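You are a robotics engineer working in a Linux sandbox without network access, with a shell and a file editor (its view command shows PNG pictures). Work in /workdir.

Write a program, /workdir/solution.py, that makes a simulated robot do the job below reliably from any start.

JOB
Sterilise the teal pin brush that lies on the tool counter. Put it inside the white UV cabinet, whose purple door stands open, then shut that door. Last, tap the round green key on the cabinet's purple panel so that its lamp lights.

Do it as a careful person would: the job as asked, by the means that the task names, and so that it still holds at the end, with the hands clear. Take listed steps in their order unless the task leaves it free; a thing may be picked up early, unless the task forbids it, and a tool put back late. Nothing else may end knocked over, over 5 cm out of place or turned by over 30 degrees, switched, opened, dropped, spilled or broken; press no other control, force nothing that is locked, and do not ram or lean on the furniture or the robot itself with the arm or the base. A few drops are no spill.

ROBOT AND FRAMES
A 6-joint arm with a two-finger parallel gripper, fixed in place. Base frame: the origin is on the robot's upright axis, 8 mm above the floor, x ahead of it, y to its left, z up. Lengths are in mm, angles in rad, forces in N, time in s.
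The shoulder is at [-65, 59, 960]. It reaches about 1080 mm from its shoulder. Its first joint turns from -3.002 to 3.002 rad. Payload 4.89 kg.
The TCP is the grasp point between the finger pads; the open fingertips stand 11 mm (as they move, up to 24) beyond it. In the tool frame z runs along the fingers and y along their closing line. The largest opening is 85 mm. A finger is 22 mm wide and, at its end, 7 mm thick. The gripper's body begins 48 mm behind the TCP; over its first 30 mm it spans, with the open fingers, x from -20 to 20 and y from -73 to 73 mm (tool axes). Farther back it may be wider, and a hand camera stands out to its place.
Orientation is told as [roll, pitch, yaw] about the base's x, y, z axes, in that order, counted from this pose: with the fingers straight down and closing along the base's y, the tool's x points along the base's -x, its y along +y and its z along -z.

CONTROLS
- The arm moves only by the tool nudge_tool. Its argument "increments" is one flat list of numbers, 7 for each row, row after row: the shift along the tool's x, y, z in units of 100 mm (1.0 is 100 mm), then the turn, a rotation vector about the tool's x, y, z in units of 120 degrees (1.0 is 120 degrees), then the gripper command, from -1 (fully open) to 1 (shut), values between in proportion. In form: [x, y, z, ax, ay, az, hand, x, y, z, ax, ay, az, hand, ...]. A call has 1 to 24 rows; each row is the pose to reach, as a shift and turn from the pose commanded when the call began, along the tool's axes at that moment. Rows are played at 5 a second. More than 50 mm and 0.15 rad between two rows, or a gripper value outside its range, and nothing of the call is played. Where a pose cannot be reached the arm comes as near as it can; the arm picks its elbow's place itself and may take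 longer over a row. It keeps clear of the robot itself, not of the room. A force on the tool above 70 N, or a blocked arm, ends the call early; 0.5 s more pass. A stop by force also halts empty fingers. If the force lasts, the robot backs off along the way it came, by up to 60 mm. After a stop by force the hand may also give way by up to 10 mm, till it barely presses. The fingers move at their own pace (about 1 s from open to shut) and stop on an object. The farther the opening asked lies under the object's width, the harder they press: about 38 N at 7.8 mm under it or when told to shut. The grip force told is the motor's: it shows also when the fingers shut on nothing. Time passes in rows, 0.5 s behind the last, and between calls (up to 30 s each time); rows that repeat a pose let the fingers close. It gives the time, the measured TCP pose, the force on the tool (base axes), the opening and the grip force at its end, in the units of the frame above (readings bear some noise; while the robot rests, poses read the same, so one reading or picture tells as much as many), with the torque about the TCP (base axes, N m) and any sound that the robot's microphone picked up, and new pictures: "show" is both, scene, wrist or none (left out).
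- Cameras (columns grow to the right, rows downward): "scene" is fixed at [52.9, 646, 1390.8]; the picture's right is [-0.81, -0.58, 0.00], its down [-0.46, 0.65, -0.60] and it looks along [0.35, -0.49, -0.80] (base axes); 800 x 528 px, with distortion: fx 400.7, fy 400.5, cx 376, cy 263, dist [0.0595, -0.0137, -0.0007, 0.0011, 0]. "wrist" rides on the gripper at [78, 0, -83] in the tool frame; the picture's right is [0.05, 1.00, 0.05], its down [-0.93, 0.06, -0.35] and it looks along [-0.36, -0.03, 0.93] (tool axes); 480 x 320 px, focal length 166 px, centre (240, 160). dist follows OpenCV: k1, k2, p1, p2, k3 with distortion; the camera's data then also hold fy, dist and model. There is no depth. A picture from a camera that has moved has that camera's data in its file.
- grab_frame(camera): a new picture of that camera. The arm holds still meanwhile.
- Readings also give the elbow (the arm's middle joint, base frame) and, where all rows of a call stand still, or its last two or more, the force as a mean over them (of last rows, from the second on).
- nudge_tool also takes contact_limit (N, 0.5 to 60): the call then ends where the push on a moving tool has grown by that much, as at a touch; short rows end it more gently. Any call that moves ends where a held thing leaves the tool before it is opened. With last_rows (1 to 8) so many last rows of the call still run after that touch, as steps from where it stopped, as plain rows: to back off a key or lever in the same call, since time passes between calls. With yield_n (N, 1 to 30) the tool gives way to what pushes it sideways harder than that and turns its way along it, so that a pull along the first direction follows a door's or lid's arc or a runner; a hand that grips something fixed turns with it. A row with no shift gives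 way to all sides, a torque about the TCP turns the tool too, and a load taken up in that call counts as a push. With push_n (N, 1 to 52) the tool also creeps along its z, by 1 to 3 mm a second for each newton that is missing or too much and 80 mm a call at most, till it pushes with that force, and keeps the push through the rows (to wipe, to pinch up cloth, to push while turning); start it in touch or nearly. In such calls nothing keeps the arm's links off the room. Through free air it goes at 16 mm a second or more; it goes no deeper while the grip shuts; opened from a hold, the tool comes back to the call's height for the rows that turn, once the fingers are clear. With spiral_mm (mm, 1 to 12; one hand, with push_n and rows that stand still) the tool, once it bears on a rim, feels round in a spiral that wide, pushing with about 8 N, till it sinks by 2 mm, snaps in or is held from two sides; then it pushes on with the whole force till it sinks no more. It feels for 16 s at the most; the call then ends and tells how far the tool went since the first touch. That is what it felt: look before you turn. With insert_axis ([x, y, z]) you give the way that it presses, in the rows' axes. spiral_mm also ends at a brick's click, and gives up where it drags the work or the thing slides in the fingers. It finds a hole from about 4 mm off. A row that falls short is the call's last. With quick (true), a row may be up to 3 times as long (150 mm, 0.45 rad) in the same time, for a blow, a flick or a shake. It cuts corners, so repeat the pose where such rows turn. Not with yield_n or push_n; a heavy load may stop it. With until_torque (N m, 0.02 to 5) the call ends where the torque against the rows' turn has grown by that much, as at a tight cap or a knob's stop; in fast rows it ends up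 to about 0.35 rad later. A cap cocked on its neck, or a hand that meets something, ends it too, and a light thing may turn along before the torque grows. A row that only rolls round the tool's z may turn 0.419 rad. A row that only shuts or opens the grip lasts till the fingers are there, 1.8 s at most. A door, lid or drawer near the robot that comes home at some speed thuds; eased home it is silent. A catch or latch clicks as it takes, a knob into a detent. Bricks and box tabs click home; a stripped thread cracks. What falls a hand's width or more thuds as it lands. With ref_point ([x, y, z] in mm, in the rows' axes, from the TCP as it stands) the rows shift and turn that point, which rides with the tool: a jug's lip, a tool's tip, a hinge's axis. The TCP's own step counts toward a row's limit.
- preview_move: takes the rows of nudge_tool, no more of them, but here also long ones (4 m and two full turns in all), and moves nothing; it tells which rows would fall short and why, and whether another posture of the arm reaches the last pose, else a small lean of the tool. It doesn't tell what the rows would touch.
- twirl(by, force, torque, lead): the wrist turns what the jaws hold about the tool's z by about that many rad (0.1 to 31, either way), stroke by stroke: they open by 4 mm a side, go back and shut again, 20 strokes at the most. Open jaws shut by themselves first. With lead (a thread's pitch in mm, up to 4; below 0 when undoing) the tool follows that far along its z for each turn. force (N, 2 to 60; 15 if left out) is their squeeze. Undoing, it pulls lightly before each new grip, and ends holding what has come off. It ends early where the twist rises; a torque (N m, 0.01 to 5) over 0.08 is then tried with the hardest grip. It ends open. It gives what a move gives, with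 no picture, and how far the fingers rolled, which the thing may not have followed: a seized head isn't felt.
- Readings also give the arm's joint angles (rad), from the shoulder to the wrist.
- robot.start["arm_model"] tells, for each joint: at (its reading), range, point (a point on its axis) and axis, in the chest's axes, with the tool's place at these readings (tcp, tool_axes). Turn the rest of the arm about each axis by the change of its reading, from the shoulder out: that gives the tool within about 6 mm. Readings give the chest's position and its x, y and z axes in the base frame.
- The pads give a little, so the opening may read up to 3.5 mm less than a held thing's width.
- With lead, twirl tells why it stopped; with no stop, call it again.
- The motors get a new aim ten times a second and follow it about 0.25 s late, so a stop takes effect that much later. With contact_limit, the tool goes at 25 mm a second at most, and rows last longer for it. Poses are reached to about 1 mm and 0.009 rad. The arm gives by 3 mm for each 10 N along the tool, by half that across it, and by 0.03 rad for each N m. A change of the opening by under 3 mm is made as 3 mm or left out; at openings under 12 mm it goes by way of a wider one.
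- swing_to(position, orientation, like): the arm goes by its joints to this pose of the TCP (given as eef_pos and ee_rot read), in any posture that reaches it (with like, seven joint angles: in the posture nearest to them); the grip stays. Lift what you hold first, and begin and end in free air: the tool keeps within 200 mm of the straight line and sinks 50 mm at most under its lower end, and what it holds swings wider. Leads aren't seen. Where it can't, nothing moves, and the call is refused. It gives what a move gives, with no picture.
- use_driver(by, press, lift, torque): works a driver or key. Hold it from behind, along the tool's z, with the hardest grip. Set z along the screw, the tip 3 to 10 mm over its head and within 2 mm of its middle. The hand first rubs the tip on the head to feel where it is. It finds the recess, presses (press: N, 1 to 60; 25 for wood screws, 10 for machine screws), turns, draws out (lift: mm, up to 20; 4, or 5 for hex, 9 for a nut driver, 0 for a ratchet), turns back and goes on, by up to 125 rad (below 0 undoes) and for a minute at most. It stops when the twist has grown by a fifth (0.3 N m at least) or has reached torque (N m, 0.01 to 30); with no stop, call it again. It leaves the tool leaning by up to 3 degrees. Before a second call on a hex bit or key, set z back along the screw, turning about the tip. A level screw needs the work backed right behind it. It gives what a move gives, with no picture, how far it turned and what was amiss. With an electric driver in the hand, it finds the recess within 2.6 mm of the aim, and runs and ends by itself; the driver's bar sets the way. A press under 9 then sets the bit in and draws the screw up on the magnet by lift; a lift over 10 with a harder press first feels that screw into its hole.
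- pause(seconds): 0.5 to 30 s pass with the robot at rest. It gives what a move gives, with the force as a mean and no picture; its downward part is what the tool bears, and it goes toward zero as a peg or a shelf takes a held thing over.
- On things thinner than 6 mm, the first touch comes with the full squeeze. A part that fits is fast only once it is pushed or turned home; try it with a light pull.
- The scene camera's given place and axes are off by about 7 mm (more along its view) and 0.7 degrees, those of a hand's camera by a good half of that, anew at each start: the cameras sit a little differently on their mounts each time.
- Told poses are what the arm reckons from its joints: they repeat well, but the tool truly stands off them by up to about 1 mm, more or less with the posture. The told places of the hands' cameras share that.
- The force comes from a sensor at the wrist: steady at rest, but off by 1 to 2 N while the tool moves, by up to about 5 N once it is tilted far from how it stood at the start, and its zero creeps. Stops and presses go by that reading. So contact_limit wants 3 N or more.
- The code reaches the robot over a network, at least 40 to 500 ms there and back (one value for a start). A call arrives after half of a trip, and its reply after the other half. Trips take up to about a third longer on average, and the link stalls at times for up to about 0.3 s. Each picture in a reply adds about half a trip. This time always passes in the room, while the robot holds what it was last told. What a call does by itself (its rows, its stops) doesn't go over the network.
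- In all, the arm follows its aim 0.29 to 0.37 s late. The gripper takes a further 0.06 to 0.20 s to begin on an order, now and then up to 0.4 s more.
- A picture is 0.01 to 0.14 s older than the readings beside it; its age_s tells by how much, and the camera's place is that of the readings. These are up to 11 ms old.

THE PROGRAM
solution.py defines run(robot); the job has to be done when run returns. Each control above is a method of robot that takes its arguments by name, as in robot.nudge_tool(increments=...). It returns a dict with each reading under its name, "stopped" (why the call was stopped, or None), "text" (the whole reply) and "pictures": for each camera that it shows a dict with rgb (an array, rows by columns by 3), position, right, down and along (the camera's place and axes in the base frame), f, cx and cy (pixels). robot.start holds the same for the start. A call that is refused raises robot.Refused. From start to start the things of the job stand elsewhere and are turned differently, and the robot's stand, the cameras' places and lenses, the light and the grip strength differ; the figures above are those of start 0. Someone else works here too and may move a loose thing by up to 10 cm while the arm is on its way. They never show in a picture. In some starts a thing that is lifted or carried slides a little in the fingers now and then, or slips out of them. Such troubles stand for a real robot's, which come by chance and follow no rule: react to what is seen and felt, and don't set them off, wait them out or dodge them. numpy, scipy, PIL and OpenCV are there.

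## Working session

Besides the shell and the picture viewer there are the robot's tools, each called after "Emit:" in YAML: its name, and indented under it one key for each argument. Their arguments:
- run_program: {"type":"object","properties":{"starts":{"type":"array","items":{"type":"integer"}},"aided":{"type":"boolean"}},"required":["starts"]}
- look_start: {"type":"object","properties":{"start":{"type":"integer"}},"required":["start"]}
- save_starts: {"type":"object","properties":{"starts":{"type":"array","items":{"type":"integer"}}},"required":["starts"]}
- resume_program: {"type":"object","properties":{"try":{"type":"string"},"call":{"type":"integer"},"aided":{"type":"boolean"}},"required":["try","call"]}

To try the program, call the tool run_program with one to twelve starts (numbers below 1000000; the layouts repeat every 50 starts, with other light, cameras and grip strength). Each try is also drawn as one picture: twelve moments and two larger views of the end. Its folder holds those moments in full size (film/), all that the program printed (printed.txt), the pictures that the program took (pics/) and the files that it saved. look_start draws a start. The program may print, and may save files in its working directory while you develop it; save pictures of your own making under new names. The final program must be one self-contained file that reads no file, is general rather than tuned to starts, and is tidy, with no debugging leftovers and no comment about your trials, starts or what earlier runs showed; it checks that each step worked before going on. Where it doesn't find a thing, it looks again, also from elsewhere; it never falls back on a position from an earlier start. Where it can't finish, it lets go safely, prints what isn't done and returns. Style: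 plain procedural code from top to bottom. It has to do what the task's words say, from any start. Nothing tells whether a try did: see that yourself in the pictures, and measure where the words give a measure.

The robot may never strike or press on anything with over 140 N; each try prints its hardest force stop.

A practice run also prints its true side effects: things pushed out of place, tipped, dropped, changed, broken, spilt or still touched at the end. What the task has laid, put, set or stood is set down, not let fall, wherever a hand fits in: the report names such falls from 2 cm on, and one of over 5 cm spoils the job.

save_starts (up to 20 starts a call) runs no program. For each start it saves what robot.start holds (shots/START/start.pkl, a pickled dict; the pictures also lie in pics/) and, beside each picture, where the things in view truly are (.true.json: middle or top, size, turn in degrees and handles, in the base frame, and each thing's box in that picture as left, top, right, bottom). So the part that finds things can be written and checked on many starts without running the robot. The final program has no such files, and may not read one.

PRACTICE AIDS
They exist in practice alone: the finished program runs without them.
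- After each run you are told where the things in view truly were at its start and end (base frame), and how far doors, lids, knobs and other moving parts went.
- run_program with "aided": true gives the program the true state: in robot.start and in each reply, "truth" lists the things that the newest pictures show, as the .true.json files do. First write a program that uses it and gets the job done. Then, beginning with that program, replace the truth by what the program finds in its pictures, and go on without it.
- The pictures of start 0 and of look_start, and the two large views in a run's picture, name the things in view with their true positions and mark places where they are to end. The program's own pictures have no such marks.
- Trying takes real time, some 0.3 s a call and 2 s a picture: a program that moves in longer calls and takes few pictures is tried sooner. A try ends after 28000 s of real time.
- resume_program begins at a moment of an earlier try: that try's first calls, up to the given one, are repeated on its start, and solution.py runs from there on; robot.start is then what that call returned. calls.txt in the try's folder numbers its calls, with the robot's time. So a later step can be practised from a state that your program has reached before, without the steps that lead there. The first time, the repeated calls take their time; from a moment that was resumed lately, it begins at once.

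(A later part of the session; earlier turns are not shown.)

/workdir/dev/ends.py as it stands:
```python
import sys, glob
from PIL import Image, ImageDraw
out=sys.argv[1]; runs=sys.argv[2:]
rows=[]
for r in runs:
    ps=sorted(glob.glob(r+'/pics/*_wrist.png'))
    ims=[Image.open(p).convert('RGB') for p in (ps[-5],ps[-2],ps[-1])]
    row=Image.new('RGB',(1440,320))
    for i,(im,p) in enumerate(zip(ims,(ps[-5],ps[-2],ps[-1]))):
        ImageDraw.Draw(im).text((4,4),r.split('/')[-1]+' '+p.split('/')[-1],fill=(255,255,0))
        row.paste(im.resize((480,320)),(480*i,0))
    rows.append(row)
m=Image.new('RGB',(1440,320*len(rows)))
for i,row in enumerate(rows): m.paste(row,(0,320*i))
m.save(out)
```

View /tmp/ends019.png

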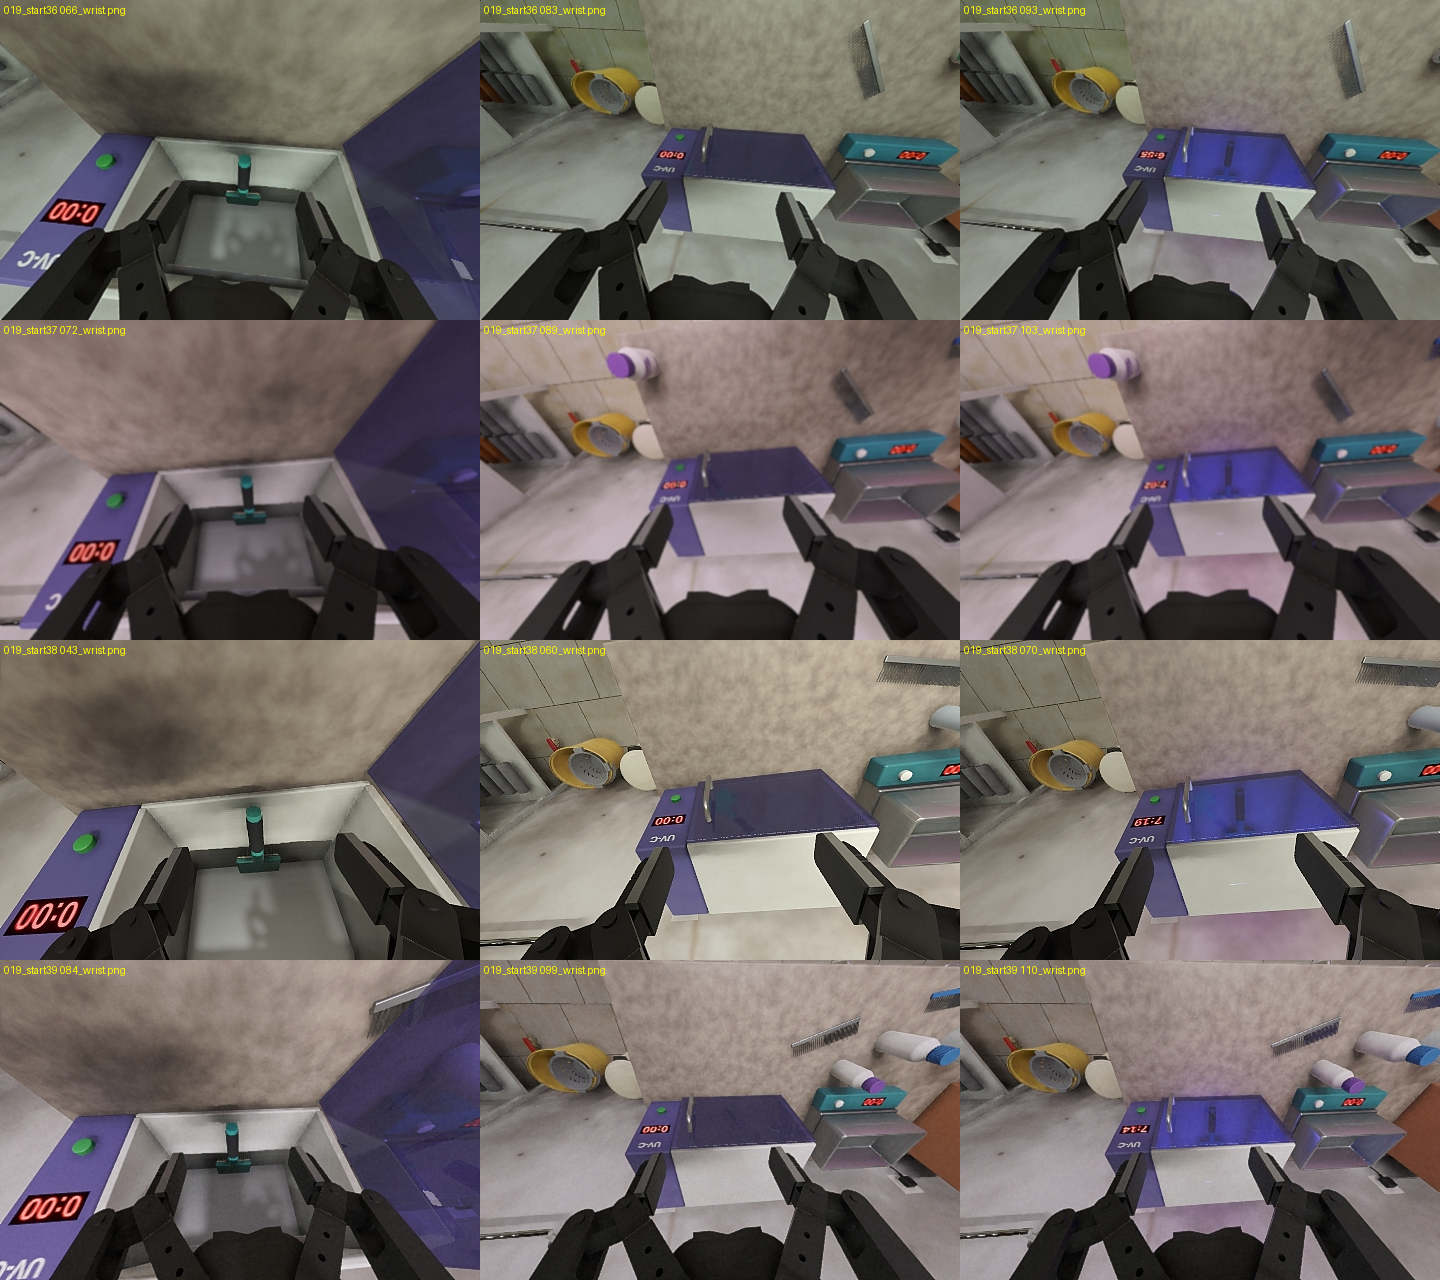

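Emit:
run_program:
  starts: [40,41,42,43,44,45,46,47,48,49]

```text
start 40: the program ran to its end; ended at 173 s after 87 calls; force stops 0; side effects: none; picture: runs/020_start40/film.png
truly, at the start (base frame, mm): pin brush middle [434.0, -333.0, 930.0], turned -85.0 degrees; uv cabinet top [709.0, -375.0, 924.0], turned -97.0 degrees; uv cabinet door middle [450.0, -151.0, 1021.0], turned to 105.0 degrees (shut 0.0, open 105.0); uv cabinet start button middle [566.0, -563.0, 977.0], slid to -0.0 (shut 0.0, open 4.0); detangling conditioner bottle middle [317.0, -548.0, 1028.0], turned 151.0 degrees; coarse comb middle [394.0, -104.0, 916.0], turned 61.0 degrees; uv cabinet middle [714.0, -423.0, 1018.0], turned -97.0 degrees
truly, at the end (base frame, mm): uv cabinet door middle [586.0, -364.0, 1019.0], turned to 0.0 degrees (shut 0.0, open 105.0); uv cabinet start button middle [566.0, -563.0, 976.0], slid to -0.0 (shut 0.0, open 4.0); detangling conditioner bottle middle [317.0, -548.0, 1028.0], turned 151.0 degrees; uv cabinet middle [714.0, -423.0, 1018.0], turned -97.0 degrees
truly, parts that move: uv cabinet door turns from 0 (shut) to 105 (open) degrees: 105 at the start, -0 to 105 on the way, 0 at the end; uv cabinet start button slides from 0 (shut) to 4 (open) mm: -0 at the start, -0 to -0 on the way, -0 at the end
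Done: the brush is inside, the door is shut and the lamp is lit.

start 41: the program ran to its end; ended at 173 s after 92 calls; force stops 0; side effects: none; picture: runs/020_start41/film.png
truly, at the start (base frame, mm): pin brush middle [584.0, -133.0, 834.0], turned 89.0 degrees; uv cabinet top [820.0, -214.0, 829.0], turned -133.0 degrees; uv cabinet door middle [755.0, 79.0, 913.0], turned to 105.0 degrees (shut 0.0, open 105.0); uv cabinet start button middle [620.0, -272.0, 875.0], slid to -0.0 (shut 0.0, open 4.0); uv cabinet middle [799.0, -250.0, 912.0], turned -133.0 degrees; coarse comb middle [734.0, 128.0, 822.0], turned 22.0 degrees; ultrasonic bath button middle [938.0, 55.0, 869.0], slid to -0.0 (shut 0.0, open 4.0)
truly, at the end (base frame, mm): uv cabinet door middle [739.0, -141.0, 912.0], turned to 0.0 degrees (shut 0.0, open 105.0); uv cabinet start button middle [620.0, -271.0, 874.0], slid to -0.0 (shut 0.0, open 4.0); uv cabinet middle [798.0, -250.0, 911.0], turned -133.0 degrees; coarse comb middle [734.0, 127.0, 822.0], turned 22.0 degrees; ultrasonic bath button middle [938.0, 55.0, 869.0], slid to -0.0 (shut 0.0, open 4.0)
truly, parts that move: uv cabinet door turns from 0 (shut) to 105 (open) degrees: 105 at the start, 0 to 105 on the way, 0 at the end; uv cabinet start button slides from 0 (shut) to 4 (open) mm: -0 at the start, -0 to -0 on the way, -0 at the end; ultrasonic bath button slides from 0 (shut) to 4 (open) mm: -0 at the start, -0 to -0 on the way, -0 at the end; bowl cupboard door turns from 0 (shut) to 105 (open) degrees: 0 at the start, 0 to 0 on the way, 0 at the end
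Done: the brush is inside, the door is shut and the lamp is lit.

start 42: the program ran to its end; ended at 150 s after 71 calls; force stops 0; side effects: none; picture: runs/020_start42/film.png
truly, at the start (base frame, mm): pin brush middle [446.0, 379.0, 858.0], turned 76.0 degrees; uv cabinet top [742.0, 335.0, 852.0], turned -96.0 degrees; uv cabinet door middle [498.0, 523.0, 939.0], turned to 98.9 degrees (shut 0.0, open 105.0); uv cabinet start button middle [612.0, 162.0, 900.0], slid to -0.0 (shut 0.0, open 4.0)
truly, at the end (base frame, mm): uv cabinet door middle [629.0, 344.0, 939.0], turned to 0.0 degrees (shut 0.0, open 105.0); uv cabinet start button middle [612.0, 162.0, 900.0], slid to -0.0 (shut 0.0, open 4.0); uv cabinet middle [746.0, 291.0, 938.0], turned -96.0 degrees
truly, parts that move: uv cabinet door turns from 0 (shut) to 105 (open) degrees: 98.9 at the start, -0 to 98.9 on the way, 0 at the end; uv cabinet start button slides from 0 (shut) to 4 (open) mm: -0 at the start, -0 to -0 on the way, -0 at the end; ultrasonic bath button slides from 0 (shut) to 4 (open) mm: -0 at the start, -0 to -0 on the way, -0 at the end; bowl cupboard door turns from 0 (shut) to 105 (open) degrees: 0 at the start, 0 to 0 on the way, 0 at the end
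Done: the brush is inside, the door is shut and the lamp is lit.

start 43: the program ran to its end; ended at 140 s after 72 calls; force stops 0; side effects: none; picture: runs/020_start43/film.png
truly, at the start (base frame, mm): pin brush middle [486.0, -313.0, 852.0], turned 169.0 degrees; uv cabinet top [737.0, -425.0, 847.0], turned -139.0 degrees; uv cabinet door middle [698.0, -120.0, 934.0], turned to 105.0 degrees (shut 0.0, open 105.0); uv cabinet start button middle [527.0, -466.0, 895.0], slid to -0.0 (shut 0.0, open 4.0); coarse comb middle [723.0, -95.0, 840.0], turned 6.0 degrees; face comb middle [831.0, 45.0, 840.0], turned -15.0 degrees
truly, at the end (base frame, mm): uv cabinet door middle [661.0, -344.0, 932.0], turned to 0.0 degrees (shut 0.0, open 105.0); uv cabinet start button middle [527.0, -465.0, 893.0], slid to -0.0 (shut 0.0, open 4.0); uv cabinet middle [711.0, -460.0, 932.0], turned -139.0 degrees; coarse comb middle [723.0, -95.0, 840.0], turned 6.0 degrees
truly, parts that move: uv cabinet door turns from 0 (shut) to 105 (open) degrees: 105 at the start, -0 to 105 on the way, 0 at the end; uv cabinet start button slides from 0 (shut) to 4 (open) mm: -0 at the start, -0 to -0 on the way, -0 at the end; ultrasonic bath button slides from 0 (shut) to 4 (open) mm: -0 at the start, -0 to -0 on the way, -0 at the end; bowl cupboard door turns from 0 (shut) to 105 (open) degrees: 0 at the start, 0 to 0 on the way, 0 at the end
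Done: the brush is inside, the door is shut and the lamp is lit.

start 44: the program ran to its end; ended at 116 s after 56 calls; force stops 0; side effects: none; picture: runs/020_start44/film.png
truly, at the start (base frame, mm): pin brush middle [265.0, -443.0, 925.0], turned -119.0 degrees; uv cabinet top [392.0, -736.0, 919.0], turned -180.0 degrees; uv cabinet door middle [580.0, -456.0, 1015.0], turned to 105.0 degrees (shut 0.0, open 105.0); uv cabinet start button middle [190.0, -618.0, 971.0], slid to -0.0 (shut 0.0, open 4.0); coarse comb middle [609.0, -392.0, 911.0], turned -2.0 degrees
truly, at the end (base frame, mm): uv cabinet door middle [388.0, -614.0, 1013.0], turned to 0.0 degrees (shut 0.0, open 105.0); uv cabinet start button middle [189.0, -618.0, 970.0], slid to -0.0 (shut 0.0, open 4.0); uv cabinet middle [345.0, -747.0, 1012.0], turned -180.0 degrees
truly, parts that move: uv cabinet door turns from 0 (shut) to 105 (open) degrees: 105 at the start, -0 to 105 on the way, 0 at the end; uv cabinet start button slides from 0 (shut) to 4 (open) mm: -0 at the start, -0 to -0 on the way, -0 at the end
Done: the brush is inside, the door is shut and the lamp is lit.

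start 45: the program ran to its end; ended at 153 s after 83 calls; force stops 0; side effects: none; picture: runs/020_start45/film.png
truly, at the start (base frame, mm): pin brush middle [573.0, 24.0, 817.0], turned 168.0 degrees; uv cabinet top [793.0, 198.0, 812.0], turned -43.0 degrees; uv cabinet door middle [518.0, 108.0, 896.0], turned to 92.6 degrees (shut 0.0, open 105.0); uv cabinet start button middle [852.0, -2.0, 858.0], slid to -0.0 (shut 0.0, open 4.0); flea-killing shampoo bottle middle [395.0, 320.0, 895.0], turned -151.0 degrees; ultrasonic bath button middle [522.0, 315.0, 853.0], slid to -0.0 (shut 0.0, open 4.0); coarse comb middle [473.0, 201.0, 805.0], turned 174.0 degrees; face comb middle [273.0, 295.0, 805.0], turned -166.0 degrees; ultrasonic bath middle [519.0, 419.0, 872.0], turned -43.0 degrees; water beaker middle [233.0, 382.0, 863.0], turned -169.0 degrees
truly, at the end (base frame, mm): uv cabinet door middle [721.0, 116.0, 896.0], turned to 0.0 degrees (shut 0.0, open 105.0); uv cabinet start button middle [852.0, -2.0, 858.0], slid to -0.0 (shut 0.0, open 4.0); small-dog flea drops box middle [720.0, -151.0, 853.0], turned -51.0 degrees; uv cabinet middle [829.0, 177.0, 895.0], turned -43.0 degrees; coarse comb middle [473.0, 201.0, 805.0], turned 174.0 degrees; ultrasonic bath button middle [522.0, 315.0, 853.0], slid to -0.0 (shut 0.0, open 4.0)
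truly, parts that move: uv cabinet door turns from 0 (shut) to 105 (open) degrees: 92.6 at the start, -0 to 92.6 on the way, 0 at the end; uv cabinet start button slides from 0 (shut) to 4 (open) mm: -0 at the start, -0 to -0 on the way, -0 at the end; ultrasonic bath button slides from 0 (shut) to 4 (open) mm: -0 at the start, -0 to -0 on the way, -0 at the end; right wall cabinet door turns from 0 (shut) to 108 (open) degrees: 0 at the start, 0 to 0 on the way, 0 at the end; bowl cupboard door turns from 0 (shut) to 105 (open) degrees: 0 at the start, 0 to 0 on the way, 0 at the end
Done: the brush is inside, the door is shut and the lamp is lit.

start 46: the program ran to its end; ended at 135 s after 72 calls; force stops 0; side effects: none; picture: runs/020_start46/film.png
truly, at the start (base frame, mm): pin brush middle [519.0, -49.0, 863.0], turned 180.0 degrees; uv cabinet top [772.0, -190.0, 858.0], turned -130.0 degrees; uv cabinet door middle [686.0, 114.0, 947.0], turned to 105.0 degrees (shut 0.0, open 105.0); uv cabinet start button middle [566.0, -262.0, 905.0], slid to -0.0 (shut 0.0, open 4.0); uv cabinet middle [751.0, -230.0, 945.0], turned -130.0 degrees; uv cabinet plug middle [790.0, -509.0, 973.0], turned -130.0 degrees
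truly, at the end (base frame, mm): uv cabinet door middle [682.0, -119.0, 945.0], turned to 0.0 degrees (shut 0.0, open 105.0); uv cabinet start button middle [566.0, -262.0, 905.0], slid to -0.0 (shut 0.0, open 4.0); uv cabinet middle [751.0, -229.0, 944.0], turned -130.0 degrees; coarse comb middle [704.0, 131.0, 850.0], turned 64.0 degrees
truly, parts that move: uv cabinet door turns from 0 (shut) to 105 (open) degrees: 105 at the start, -0 to 105 on the way, 0 at the end; uv cabinet start button slides from 0 (shut) to 4 (open) mm: -0 at the start, -0 to -0 on the way, -0 at the end; ultrasonic bath button slides from 0 (shut) to 4 (open) mm: -0 at the start, -0 to -0 on the way, -0 at the end; bowl cupboard door turns from 0 (shut) to 105 (open) degrees: 0 at the start, 0 to 0 on the way, 0 at the end
Done: the brush is inside, the door is shut and the lamp is lit.

start 47: the program ran to its end; ended at 144 s after 78 calls; force stops 0; side effects: none; picture: runs/020_start47/film.png
truly, at the start (base frame, mm): pin brush middle [509.0, -168.0, 833.0], turned -6.0 degrees; uv cabinet top [801.0, -226.0, 828.0], turned -133.0 degrees; uv cabinet door middle [735.0, 70.0, 914.0], turned to 105.0 degrees (shut 0.0, open 105.0); uv cabinet start button middle [599.0, -285.0, 875.0], slid to -0.0 (shut 0.0, open 4.0)
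truly, at the end (base frame, mm): uv cabinet door middle [719.0, -153.0, 912.0], turned to 0.0 degrees (shut 0.0, open 105.0); uv cabinet start button middle [599.0, -285.0, 874.0], slid to -0.0 (shut 0.0, open 4.0); uv cabinet middle [779.0, -263.0, 911.0], turned -133.0 degrees; disinfectant bottle middle [852.0, 150.0, 944.0], turned 46.0 degrees; coarse comb middle [752.0, 162.0, 821.0], turned 63.0 degrees
truly, parts that move: uv cabinet door turns from 0 (shut) to 105 (open) degrees: 105 at the start, -0 to 105 on the way, 0 at the end; uv cabinet start button slides from 0 (shut) to 4 (open) mm: -0 at the start, -0 to -0 on the way, -0 at the end; right wall cabinet door turns from 0 (shut) to 108 (open) degrees: 0 at the start, 0 to 0 on the way, 0 at the end; ultrasonic bath button slides from 0 (shut) to 4 (open) mm: -0 at the start, -0 to -0 on the way, -0 at the end; bowl cupboard door turns from 0 (shut) to 105 (open) degrees: 0 at the start, 0 to 0 on the way, 0 at the end
Done: the brush is inside, the door is shut and the lamp is lit.

start 48: the program ran to its end; ended at 146 s after 79 calls; force stops 0; side effects: none; picture: runs/020_start48/film.png
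truly, at the start (base frame, mm): pin brush middle [730.0, -33.0, 874.0], turned 146.0 degrees; uv cabinet top [817.0, 256.0, 868.0], turned -38.0 degrees; uv cabinet door middle [527.0, 145.0, 956.0], turned to 98.0 degrees (shut 0.0, open 105.0); uv cabinet start button middle [898.0, 52.0, 917.0], slid to -0.0 (shut 0.0, open 4.0); strawberry perfume bottle middle [471.0, 294.0, 918.0], turned -26.0 degrees; coarse comb middle [469.0, 195.0, 861.0], turned -152.0 degrees; ultrasonic bath button middle [523.0, 353.0, 911.0], slid to -0.0 (shut 0.0, open 4.0); face comb middle [326.0, 296.0, 861.0], turned -179.0 degrees; ultrasonic bath middle [510.0, 463.0, 931.0], turned -38.0 degrees
truly, at the end (base frame, mm): uv cabinet door middle [750.0, 164.0, 956.0], turned to 0.0 degrees (shut 0.0, open 105.0); uv cabinet start button middle [898.0, 52.0, 917.0], slid to -0.0 (shut 0.0, open 4.0); uv cabinet middle [858.0, 237.0, 956.0], turned -38.0 degrees; coarse comb middle [469.0, 195.0, 861.0], turned -152.0 degrees
truly, parts that move: uv cabinet door turns from 0 (shut) to 105 (open) degrees: 98 at the start, -0 to 98 on the way, 0 at the end; uv cabinet start button slides from 0 (shut) to 4 (open) mm: -0 at the start, -0 to -0 on the way, -0 at the end; ultrasonic bath button slides from 0 (shut) to 4 (open) mm: -0 at the start, -0 to -0 on the way, -0 at the end; bowl cupboard door turns from 0 (shut) to 105 (open) degrees: 0 at the start, 0 to 0 on the way, 0 at the end
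Done: the brush is inside, the door is shut and the lamp is lit.

start 49: the program ran to its end; ended at 154 s after 87 calls; force stops 0; side effects: none; picture: runs/020_start49/film.png
truly, at the start (base frame, mm): pin brush middle [474.0, 401.0, 840.0], turned 102.0 degrees; uv cabinet top [753.0, 382.0, 835.0], turned -97.0 degrees; uv cabinet door middle [519.0, 583.0, 922.0], turned to 105.0 degrees (shut 0.0, open 105.0); uv cabinet start button middle [624.0, 211.0, 882.0], slid to -0.0 (shut 0.0, open 4.0); uv cabinet middle [758.0, 338.0, 920.0], turned -97.0 degrees; coarse comb middle [554.0, 624.0, 828.0], turned 50.0 degrees
truly, at the end (base frame, mm): uv cabinet door middle [641.0, 391.0, 920.0], turned to 0.0 degrees (shut 0.0, open 105.0); uv cabinet start button middle [624.0, 211.0, 881.0], slid to -0.0 (shut 0.0, open 4.0); uv cabinet middle [757.0, 338.0, 919.0], turned -97.0 degrees; coarse comb middle [554.0, 624.0, 828.0], turned 50.0 degrees
truly, parts that move: uv cabinet door turns from 0 (shut) to 105 (open) degrees: 105 at the start, -0 to 105 on the way, 0 at the end; uv cabinet start button slides from 0 (shut) to 4 (open) mm: -0 at the start, -0 to -0 on the way, -0 at the end; ultrasonic bath button slides from 0 (shut) to 4 (open) mm: -0 at the start, -0 to -0 on the way, -0 at the end; bowl cupboard door turns from 0 (shut) to 105 (open) degrees: 0 at the start, 0 to 0 on the way, 0 at the end
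Done: the brush is inside, the door is shut and the lamp is lit.
```

```bash
cd /workdir && python dev/ends.py /tmp/ends020a.png runs/020_start4[0-4] && python dev/ends.py /tmp/ends020b.png runs/020_start4[5-9]; for r in runs/019_* runs/020_*; do echo "$r $(ls $r/pics/*_wrist.png | sed 's/.*\///; s/_wrist.png//' | tr '\n' ' ')"; done; cmp solution.py runs/020_start49/solution.py && echo same
```

```text
runs/019_start36 000 004 006 008 011 013 016 018 021 027 044 050 064 066 069 080 083 093 
runs/019_start37 000 003 006 008 011 013 016 018 021 027 043 049 051 057 070 072 075 086 089 103 
runs/019_start38 000 003 005 008 010 012 015 017 020 026 040 043 045 058 060 070 
runs/019_start39 000 004 006 008 011 013 016 018 021 027 041 047 060 062 068 081 084 086 097 099 110 
runs/020_start40 000 003 005 008 011 013 016 018 021 027 040 046 058 064 078 080 083 094 096 109 
runs/020_start41 000 003 006 008 011 013 016 018 021 027 039 045 047 053 066 072 085 087 089 100 102 113 
runs/020_start42 000 003 006 008 011 013 016 018 021 027 040 046 060 063 065 077 080 091 
runs/020_start43 000 003 006 008 010 013 016 018 021 027 041 047 060 062 065 076 078 090 
runs/020_start44 000 004 006 008 011 013 016 018 021 027 040 043 045 058 060 071 
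runs/020_start45 000 004 006 008 011 013 016 018 021 027 043 049 051 057 070 072 075 086 088 103 
runs/020_start46 000 003 006 008 010 013 016 018 021 027 041 047 060 062 065 076 079 090 
runs/020_start47 000 003 006 008 010 013 016 018 021 026 040 046 048 054 067 069 072 083 085 096 
runs/020_start48 000 003 006 008 010 013 016 018 021 027 041 047 049 055 068 070 073 084 087 097 
runs/020_start49 000 003 006 008 010 013 016 018 021 027 040 046 058 060 066 079 081 084 095 097 108 
same
```

View /tmp/ends020a.png

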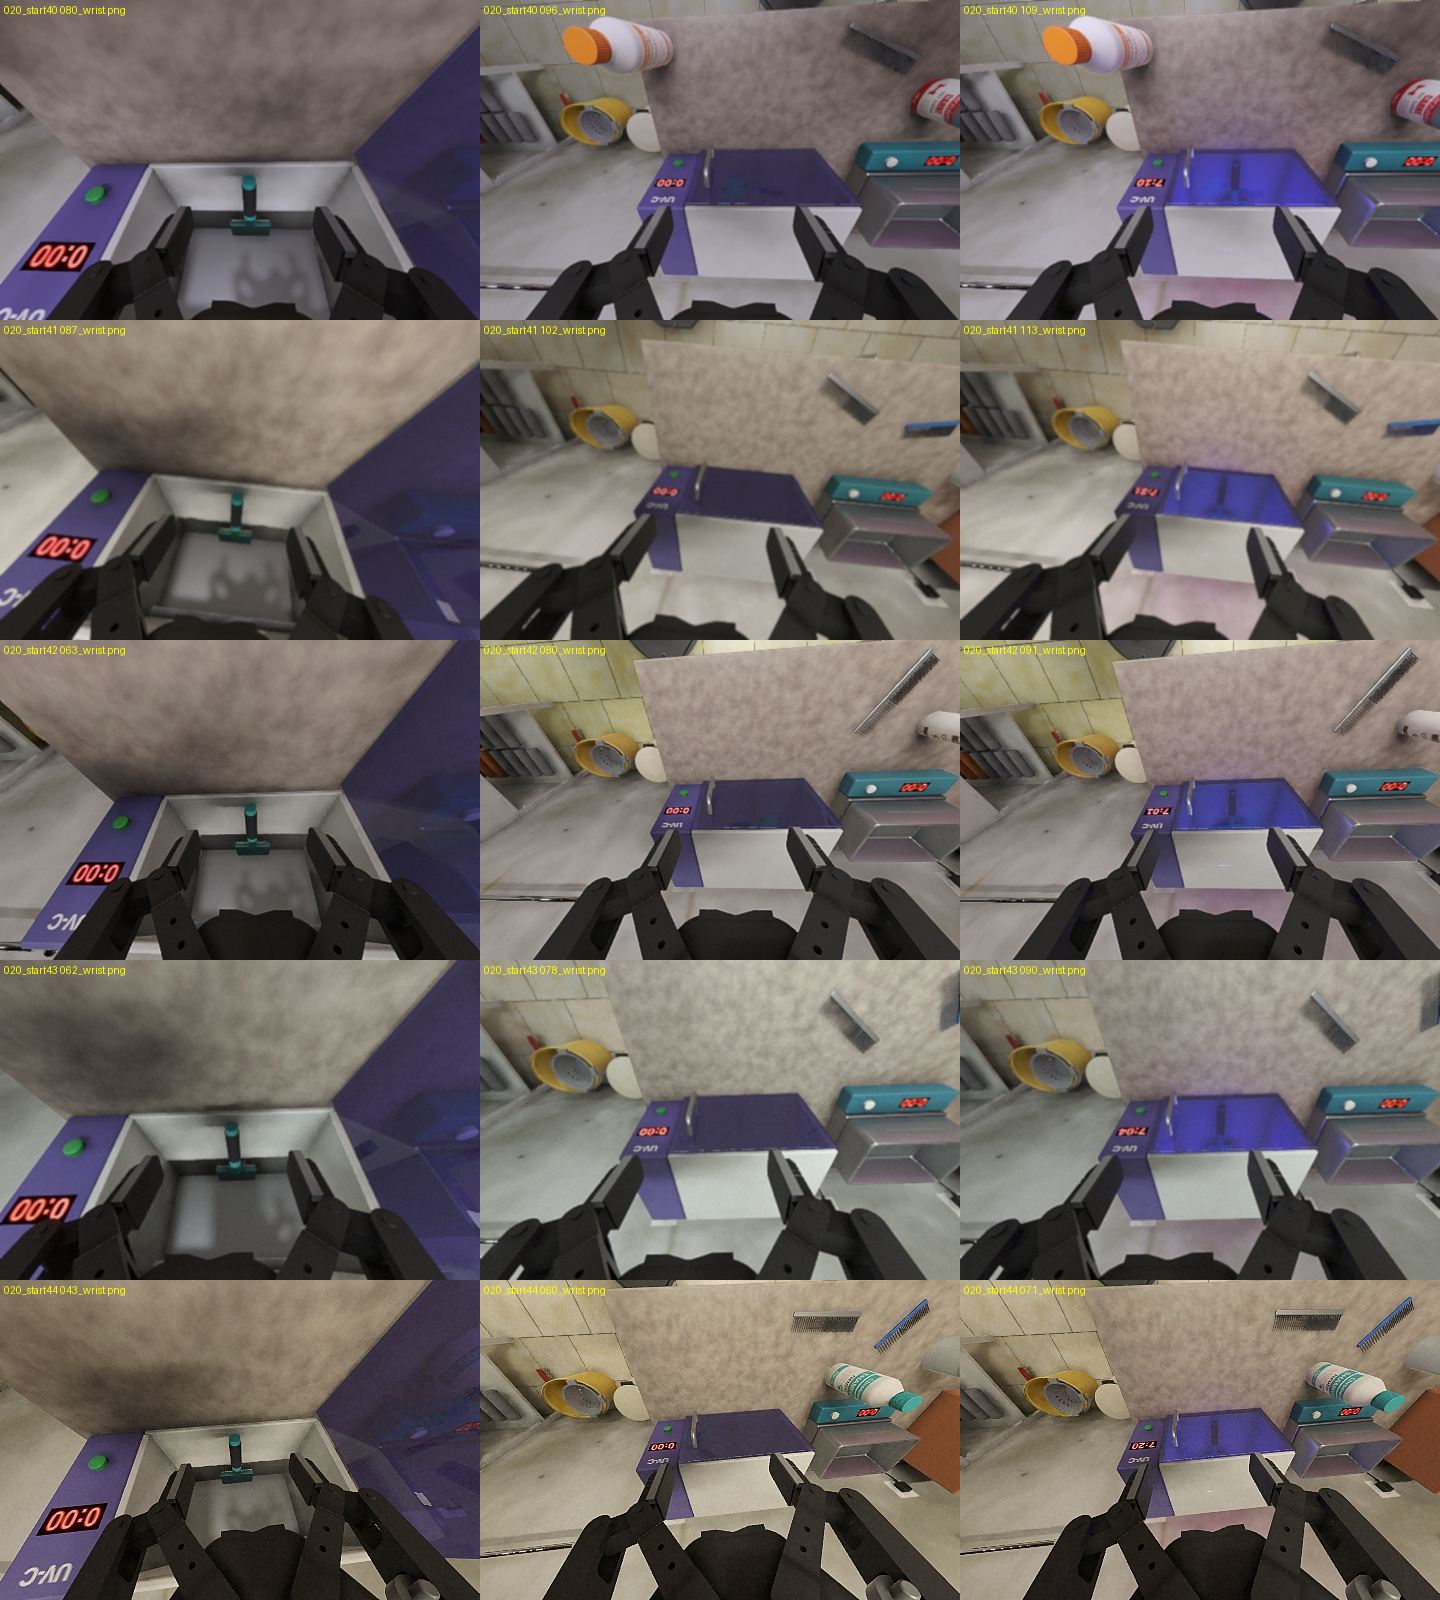

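View /tmp/ends020b.png

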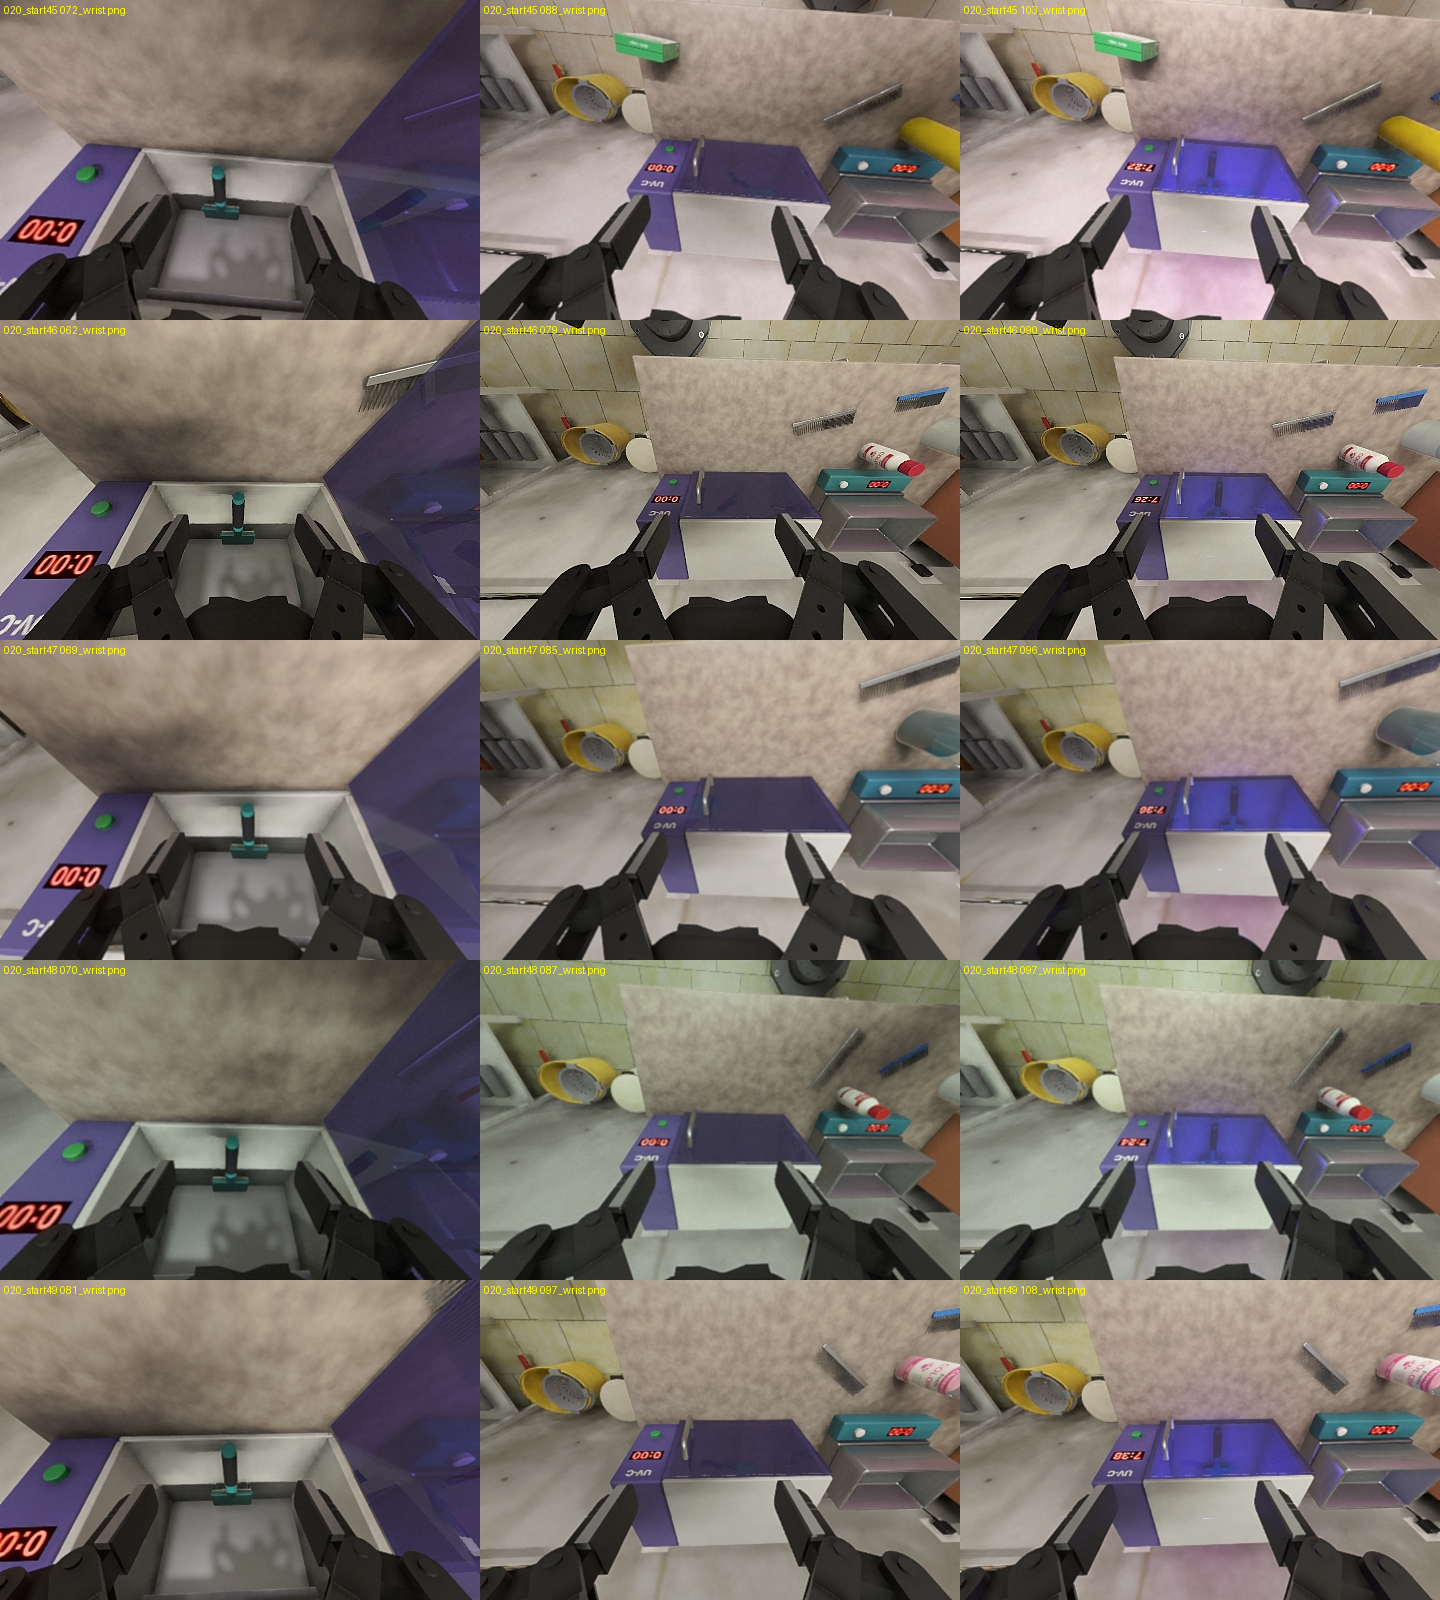

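```bash
cd /workdir && python - <<'E'
from PIL import Image, ImageDraw
def sheet(spec,out,w=360,h=240):
    n=max(len(v) for v in spec.values())
    m=Image.new('RGB',(w*n,h*len(spec)))
    for j,(r,ids) in enumerate(spec.items()):
        for i,k in enumerate(ids):
            im=Image.open(f'runs/{r}/pics/{k:03d}_wrist.png').convert('RGB').resize((w,h))
            ImageDraw.Draw(im).text((4,4),f'{r} {k}',fill=(255,255,0))
            m.paste(im,(w*i,h*j))
    m.save(out)
sheet({'019_start37':[21,43,49,51],'020_start41':[21,39,45,47],'020_start45':[21,43,49,51],'020_start47':[21,40,46,48],'020_start48':[21,41,47,49]},'/tmp/re_a.png')
sheet({'019_start39':[21,41,47,60,62],'020_start40':[21,40,46,58,64],'020_start41':[39,47,53,66,72],'020_start49':[21,40,46,58,60]},'/tmp/re_b.png')
E
```

```text
(no output)
```

View /tmp/re_a.png

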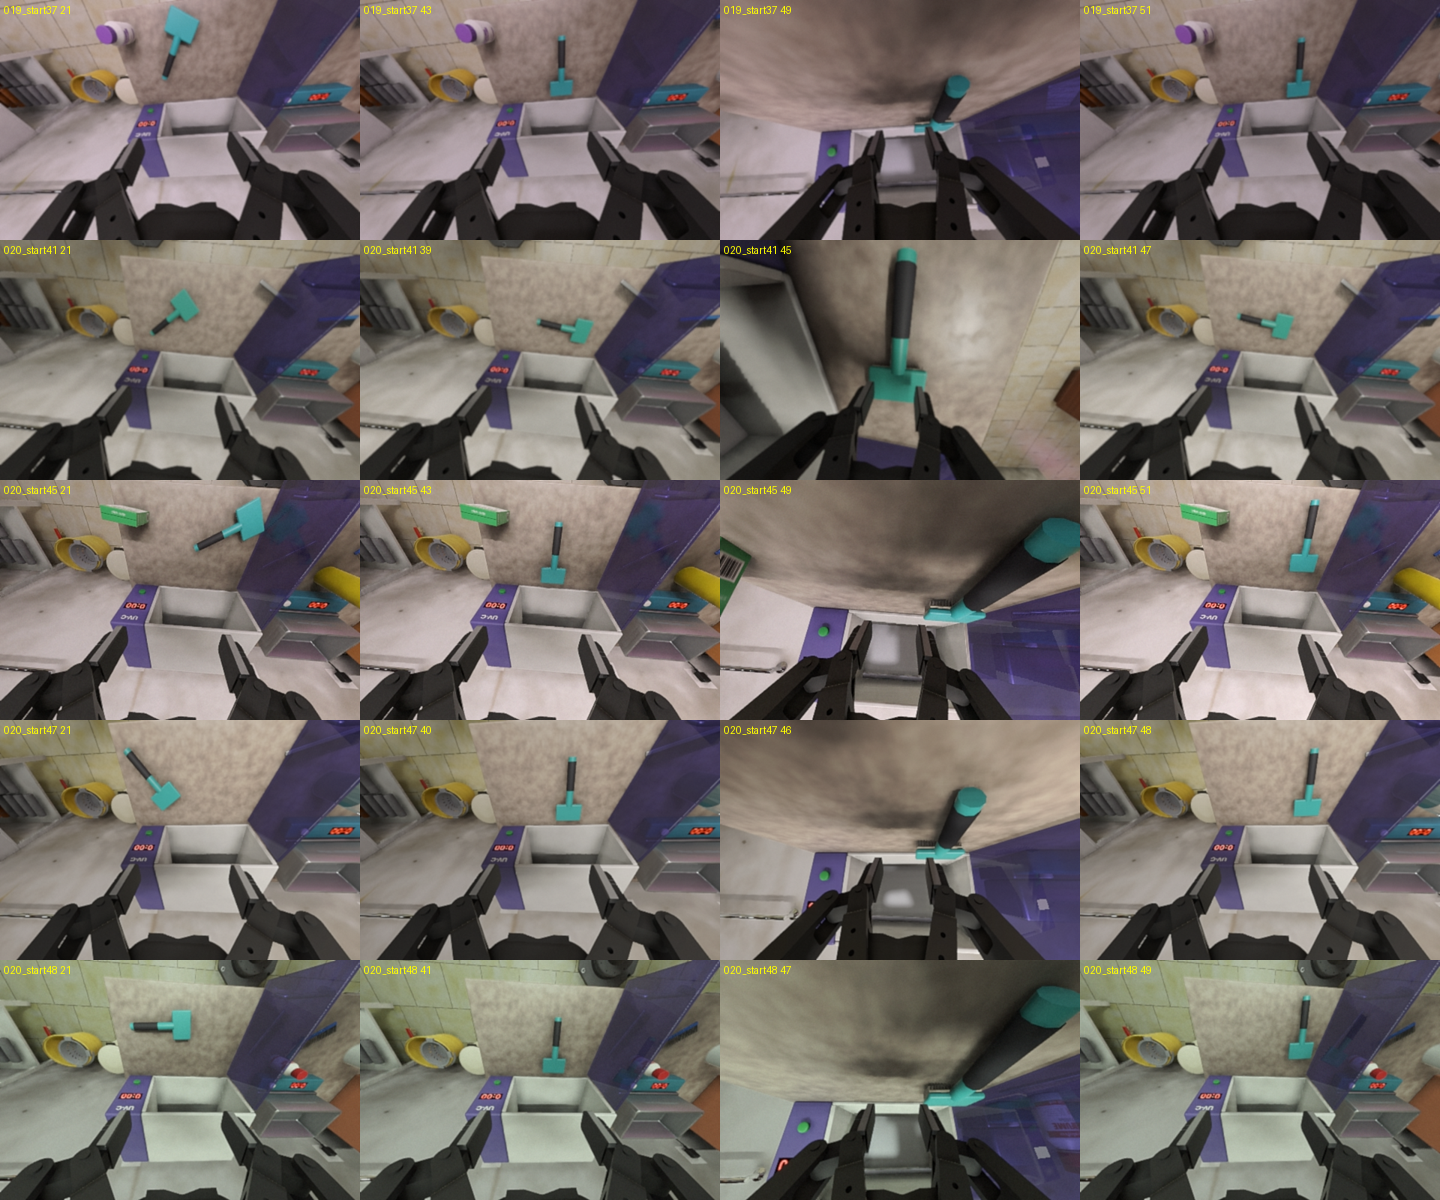

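View /tmp/re_b.png

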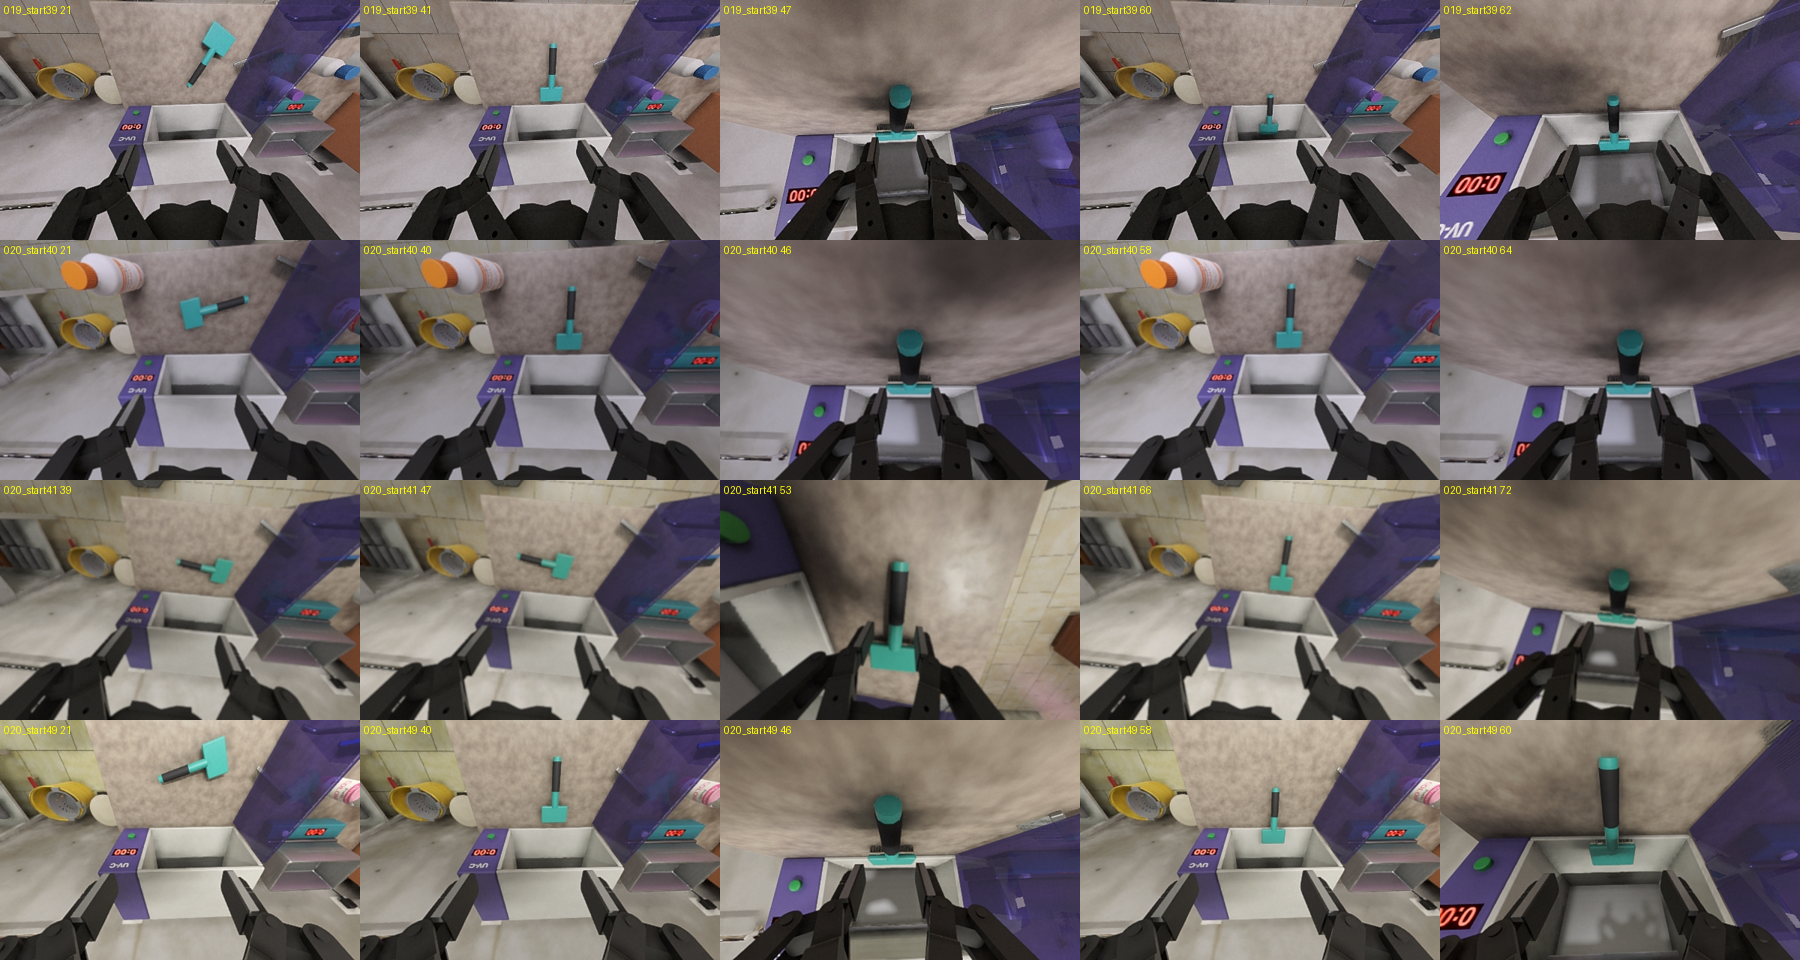

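```bash
cd /workdir && cp solution.py dev/final_solution.py && for r in 019_start39 020_start40 020_start49; do echo $r; sed -n 35,50p runs/$r/calls.txt | tr '\n' ';'; echo; done; echo 41; sed -n 18,34p runs/020_start41/calls.txt | tr '\n' ';'; head -3 runs/020_start41/calls.txt
```

```text
019_start39
35 58.8 s preview_move;36 61.2 s nudge_tool;37 63.5 s nudge_tool;38 63.7 s grab_frame;39 65.9 s nudge_tool;40 67.8 s nudge_tool;41 68.7 s nudge_tool;42 71.4 s nudge_tool;43 81.0 s nudge_tool;44 82.2 s nudge_tool;45 84.6 s nudge_tool;46 86.9 s nudge_tool;47 89.0 s nudge_tool;48 89.2 s grab_frame;49 91.5 s nudge_tool;50 91.7 s grab_frame;
020_start40
35 58.9 s nudge_tool;36 61.4 s nudge_tool;37 61.6 s grab_frame;38 64.0 s nudge_tool;39 66.1 s nudge_tool;40 67.3 s nudge_tool;41 70.0 s nudge_tool;42 71.9 s nudge_tool;43 74.5 s nudge_tool;44 76.4 s nudge_tool;45 78.8 s nudge_tool;46 79.0 s grab_frame;47 79.6 s preview_move;48 79.9 s preview_move;49 82.3 s nudge_tool;50 84.8 s nudge_tool;
020_start49
35 52.6 s nudge_tool;36 54.9 s nudge_tool;37 54.9 s grab_frame;38 56.9 s nudge_tool;39 58.6 s nudge_tool;40 59.5 s nudge_tool;41 61.7 s nudge_tool;42 67.2 s nudge_tool;43 70.3 s nudge_tool;44 71.9 s nudge_tool;45 74.6 s nudge_tool;46 74.7 s grab_frame;47 77.5 s nudge_tool;48 77.6 s grab_frame;49 77.8 s preview_move;50 77.8 s preview_move;
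41
18 24.1 s preview_move;19 24.5 s preview_move;20 29.3 s nudge_tool;21 31.6 s nudge_tool;22 31.7 s grab_frame;23 33.7 s nudge_tool;24 35.8 s nudge_tool;25 36.7 s nudge_tool;26 39.2 s nudge_tool;27 46.6 s nudge_tool;28 49.9 s nudge_tool;29 51.6 s nudge_tool;30 54.9 s nudge_tool;31 55.0 s grab_frame;32 55.2 s preview_move;33 55.7 s preview_move;34 59.1 s nudge_tool;1 0.2 s grab_frame
2 5.2 s nudge_tool
3 5.2 s grab_frame
```

```bash
cd /workdir && cmp solution.py dev/final_solution.py && cat > solution.py <<'E'
def run(robot):
    print("stopped:", robot.start["stopped"])
    print(robot.start["text"][:700])
E
```

```text
(no output)
```

Emit:
resume_program:
  try: "019_start39"
  call: 43

```text
start 39: the program ran to its end; ended at 81 s after 0 calls; force stops 0; side effects: teal brush is still touched; picture: runs/021_start39/film.png
truly, at the start (base frame, mm): pin brush middle [373.0, -443.0, 921.0], turned 65.0 degrees; uv cabinet top [353.0, -721.0, 916.0], turned -176.0 degrees; uv cabinet door middle [522.0, -429.0, 1011.0], turned to 105.0 degrees (shut 0.0, open 105.0); uv cabinet start button middle [144.0, -616.0, 966.0], slid to -0.0 (shut 0.0, open 4.0); coarse comb middle [562.0, -429.0, 908.0], turned 25.0 degrees; lavender perfume bottle middle [645.0, -501.0, 970.0], turned 77.0 degrees; talc cologne bottle middle [732.0, -426.0, 977.0], turned 59.0 degrees
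truly, at the end (base frame, mm): pin brush middle [348.0, -650.0, 930.0], turned -86.0 degrees; uv cabinet door middle [522.0, -429.0, 1011.0], turned to 105.0 degrees (shut 0.0, open 105.0); uv cabinet middle [307.0, -734.0, 1009.0], turned -176.0 degrees; coarse comb middle [562.0, -429.0, 908.0], turned 25.0 degrees; lavender perfume bottle middle [645.0, -501.0, 970.0], turned 77.0 degrees; ultrasonic bath middle [743.0, -666.0, 982.0], turned -176.0 degrees; talc cologne bottle middle [732.0, -426.0, 977.0], turned 59.0 degrees; ultrasonic bath cord middle [661.0, -875.0, 931.0]
truly, parts that move: uv cabinet door turns from 0 (shut) to 105 (open) degrees: 105 at the start, 105 to 105 on the way, 105 at the end; uv cabinet start button slides from 0 (shut) to 4 (open) mm: -0 at the start, -0 to -0 on the way, -0 at the end
stopped: stopped in row 16: the force on the tool changed by as much as was asked; the commanded pose now lies on the row's line, as far along as the tool got
clock: 81.0
eef_pos: [343.9, -592.3, 953.8]
ee_rot: [0.002, -0.794, -1.499]
wrist_force: [0.6, 1.0, 6.8]
ft_torque: [0.2, 0.12, -0.1]
width: 19.2
finger_force: 78.2
joint angles: [-1.269, 0.386, 0.0, 2.061, 3.227, 1.733, 0.164]
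elbow: [114.1, -150.0, 1354.0]
joints allow a turn about the tool's z of: [2.793, -3.142]
chest position: [-0.1, 0.1, 960.1]
chest axes: [[1.0, 0.0, 0.0001], [0.0, 1.0, -0.0002], [-0.0001, 0.0002, 1.0]]
stopped in row 16: the force on the tool changed by as much as was asked; the commanded pose now lies on the row's line, as far along as the tool got
```

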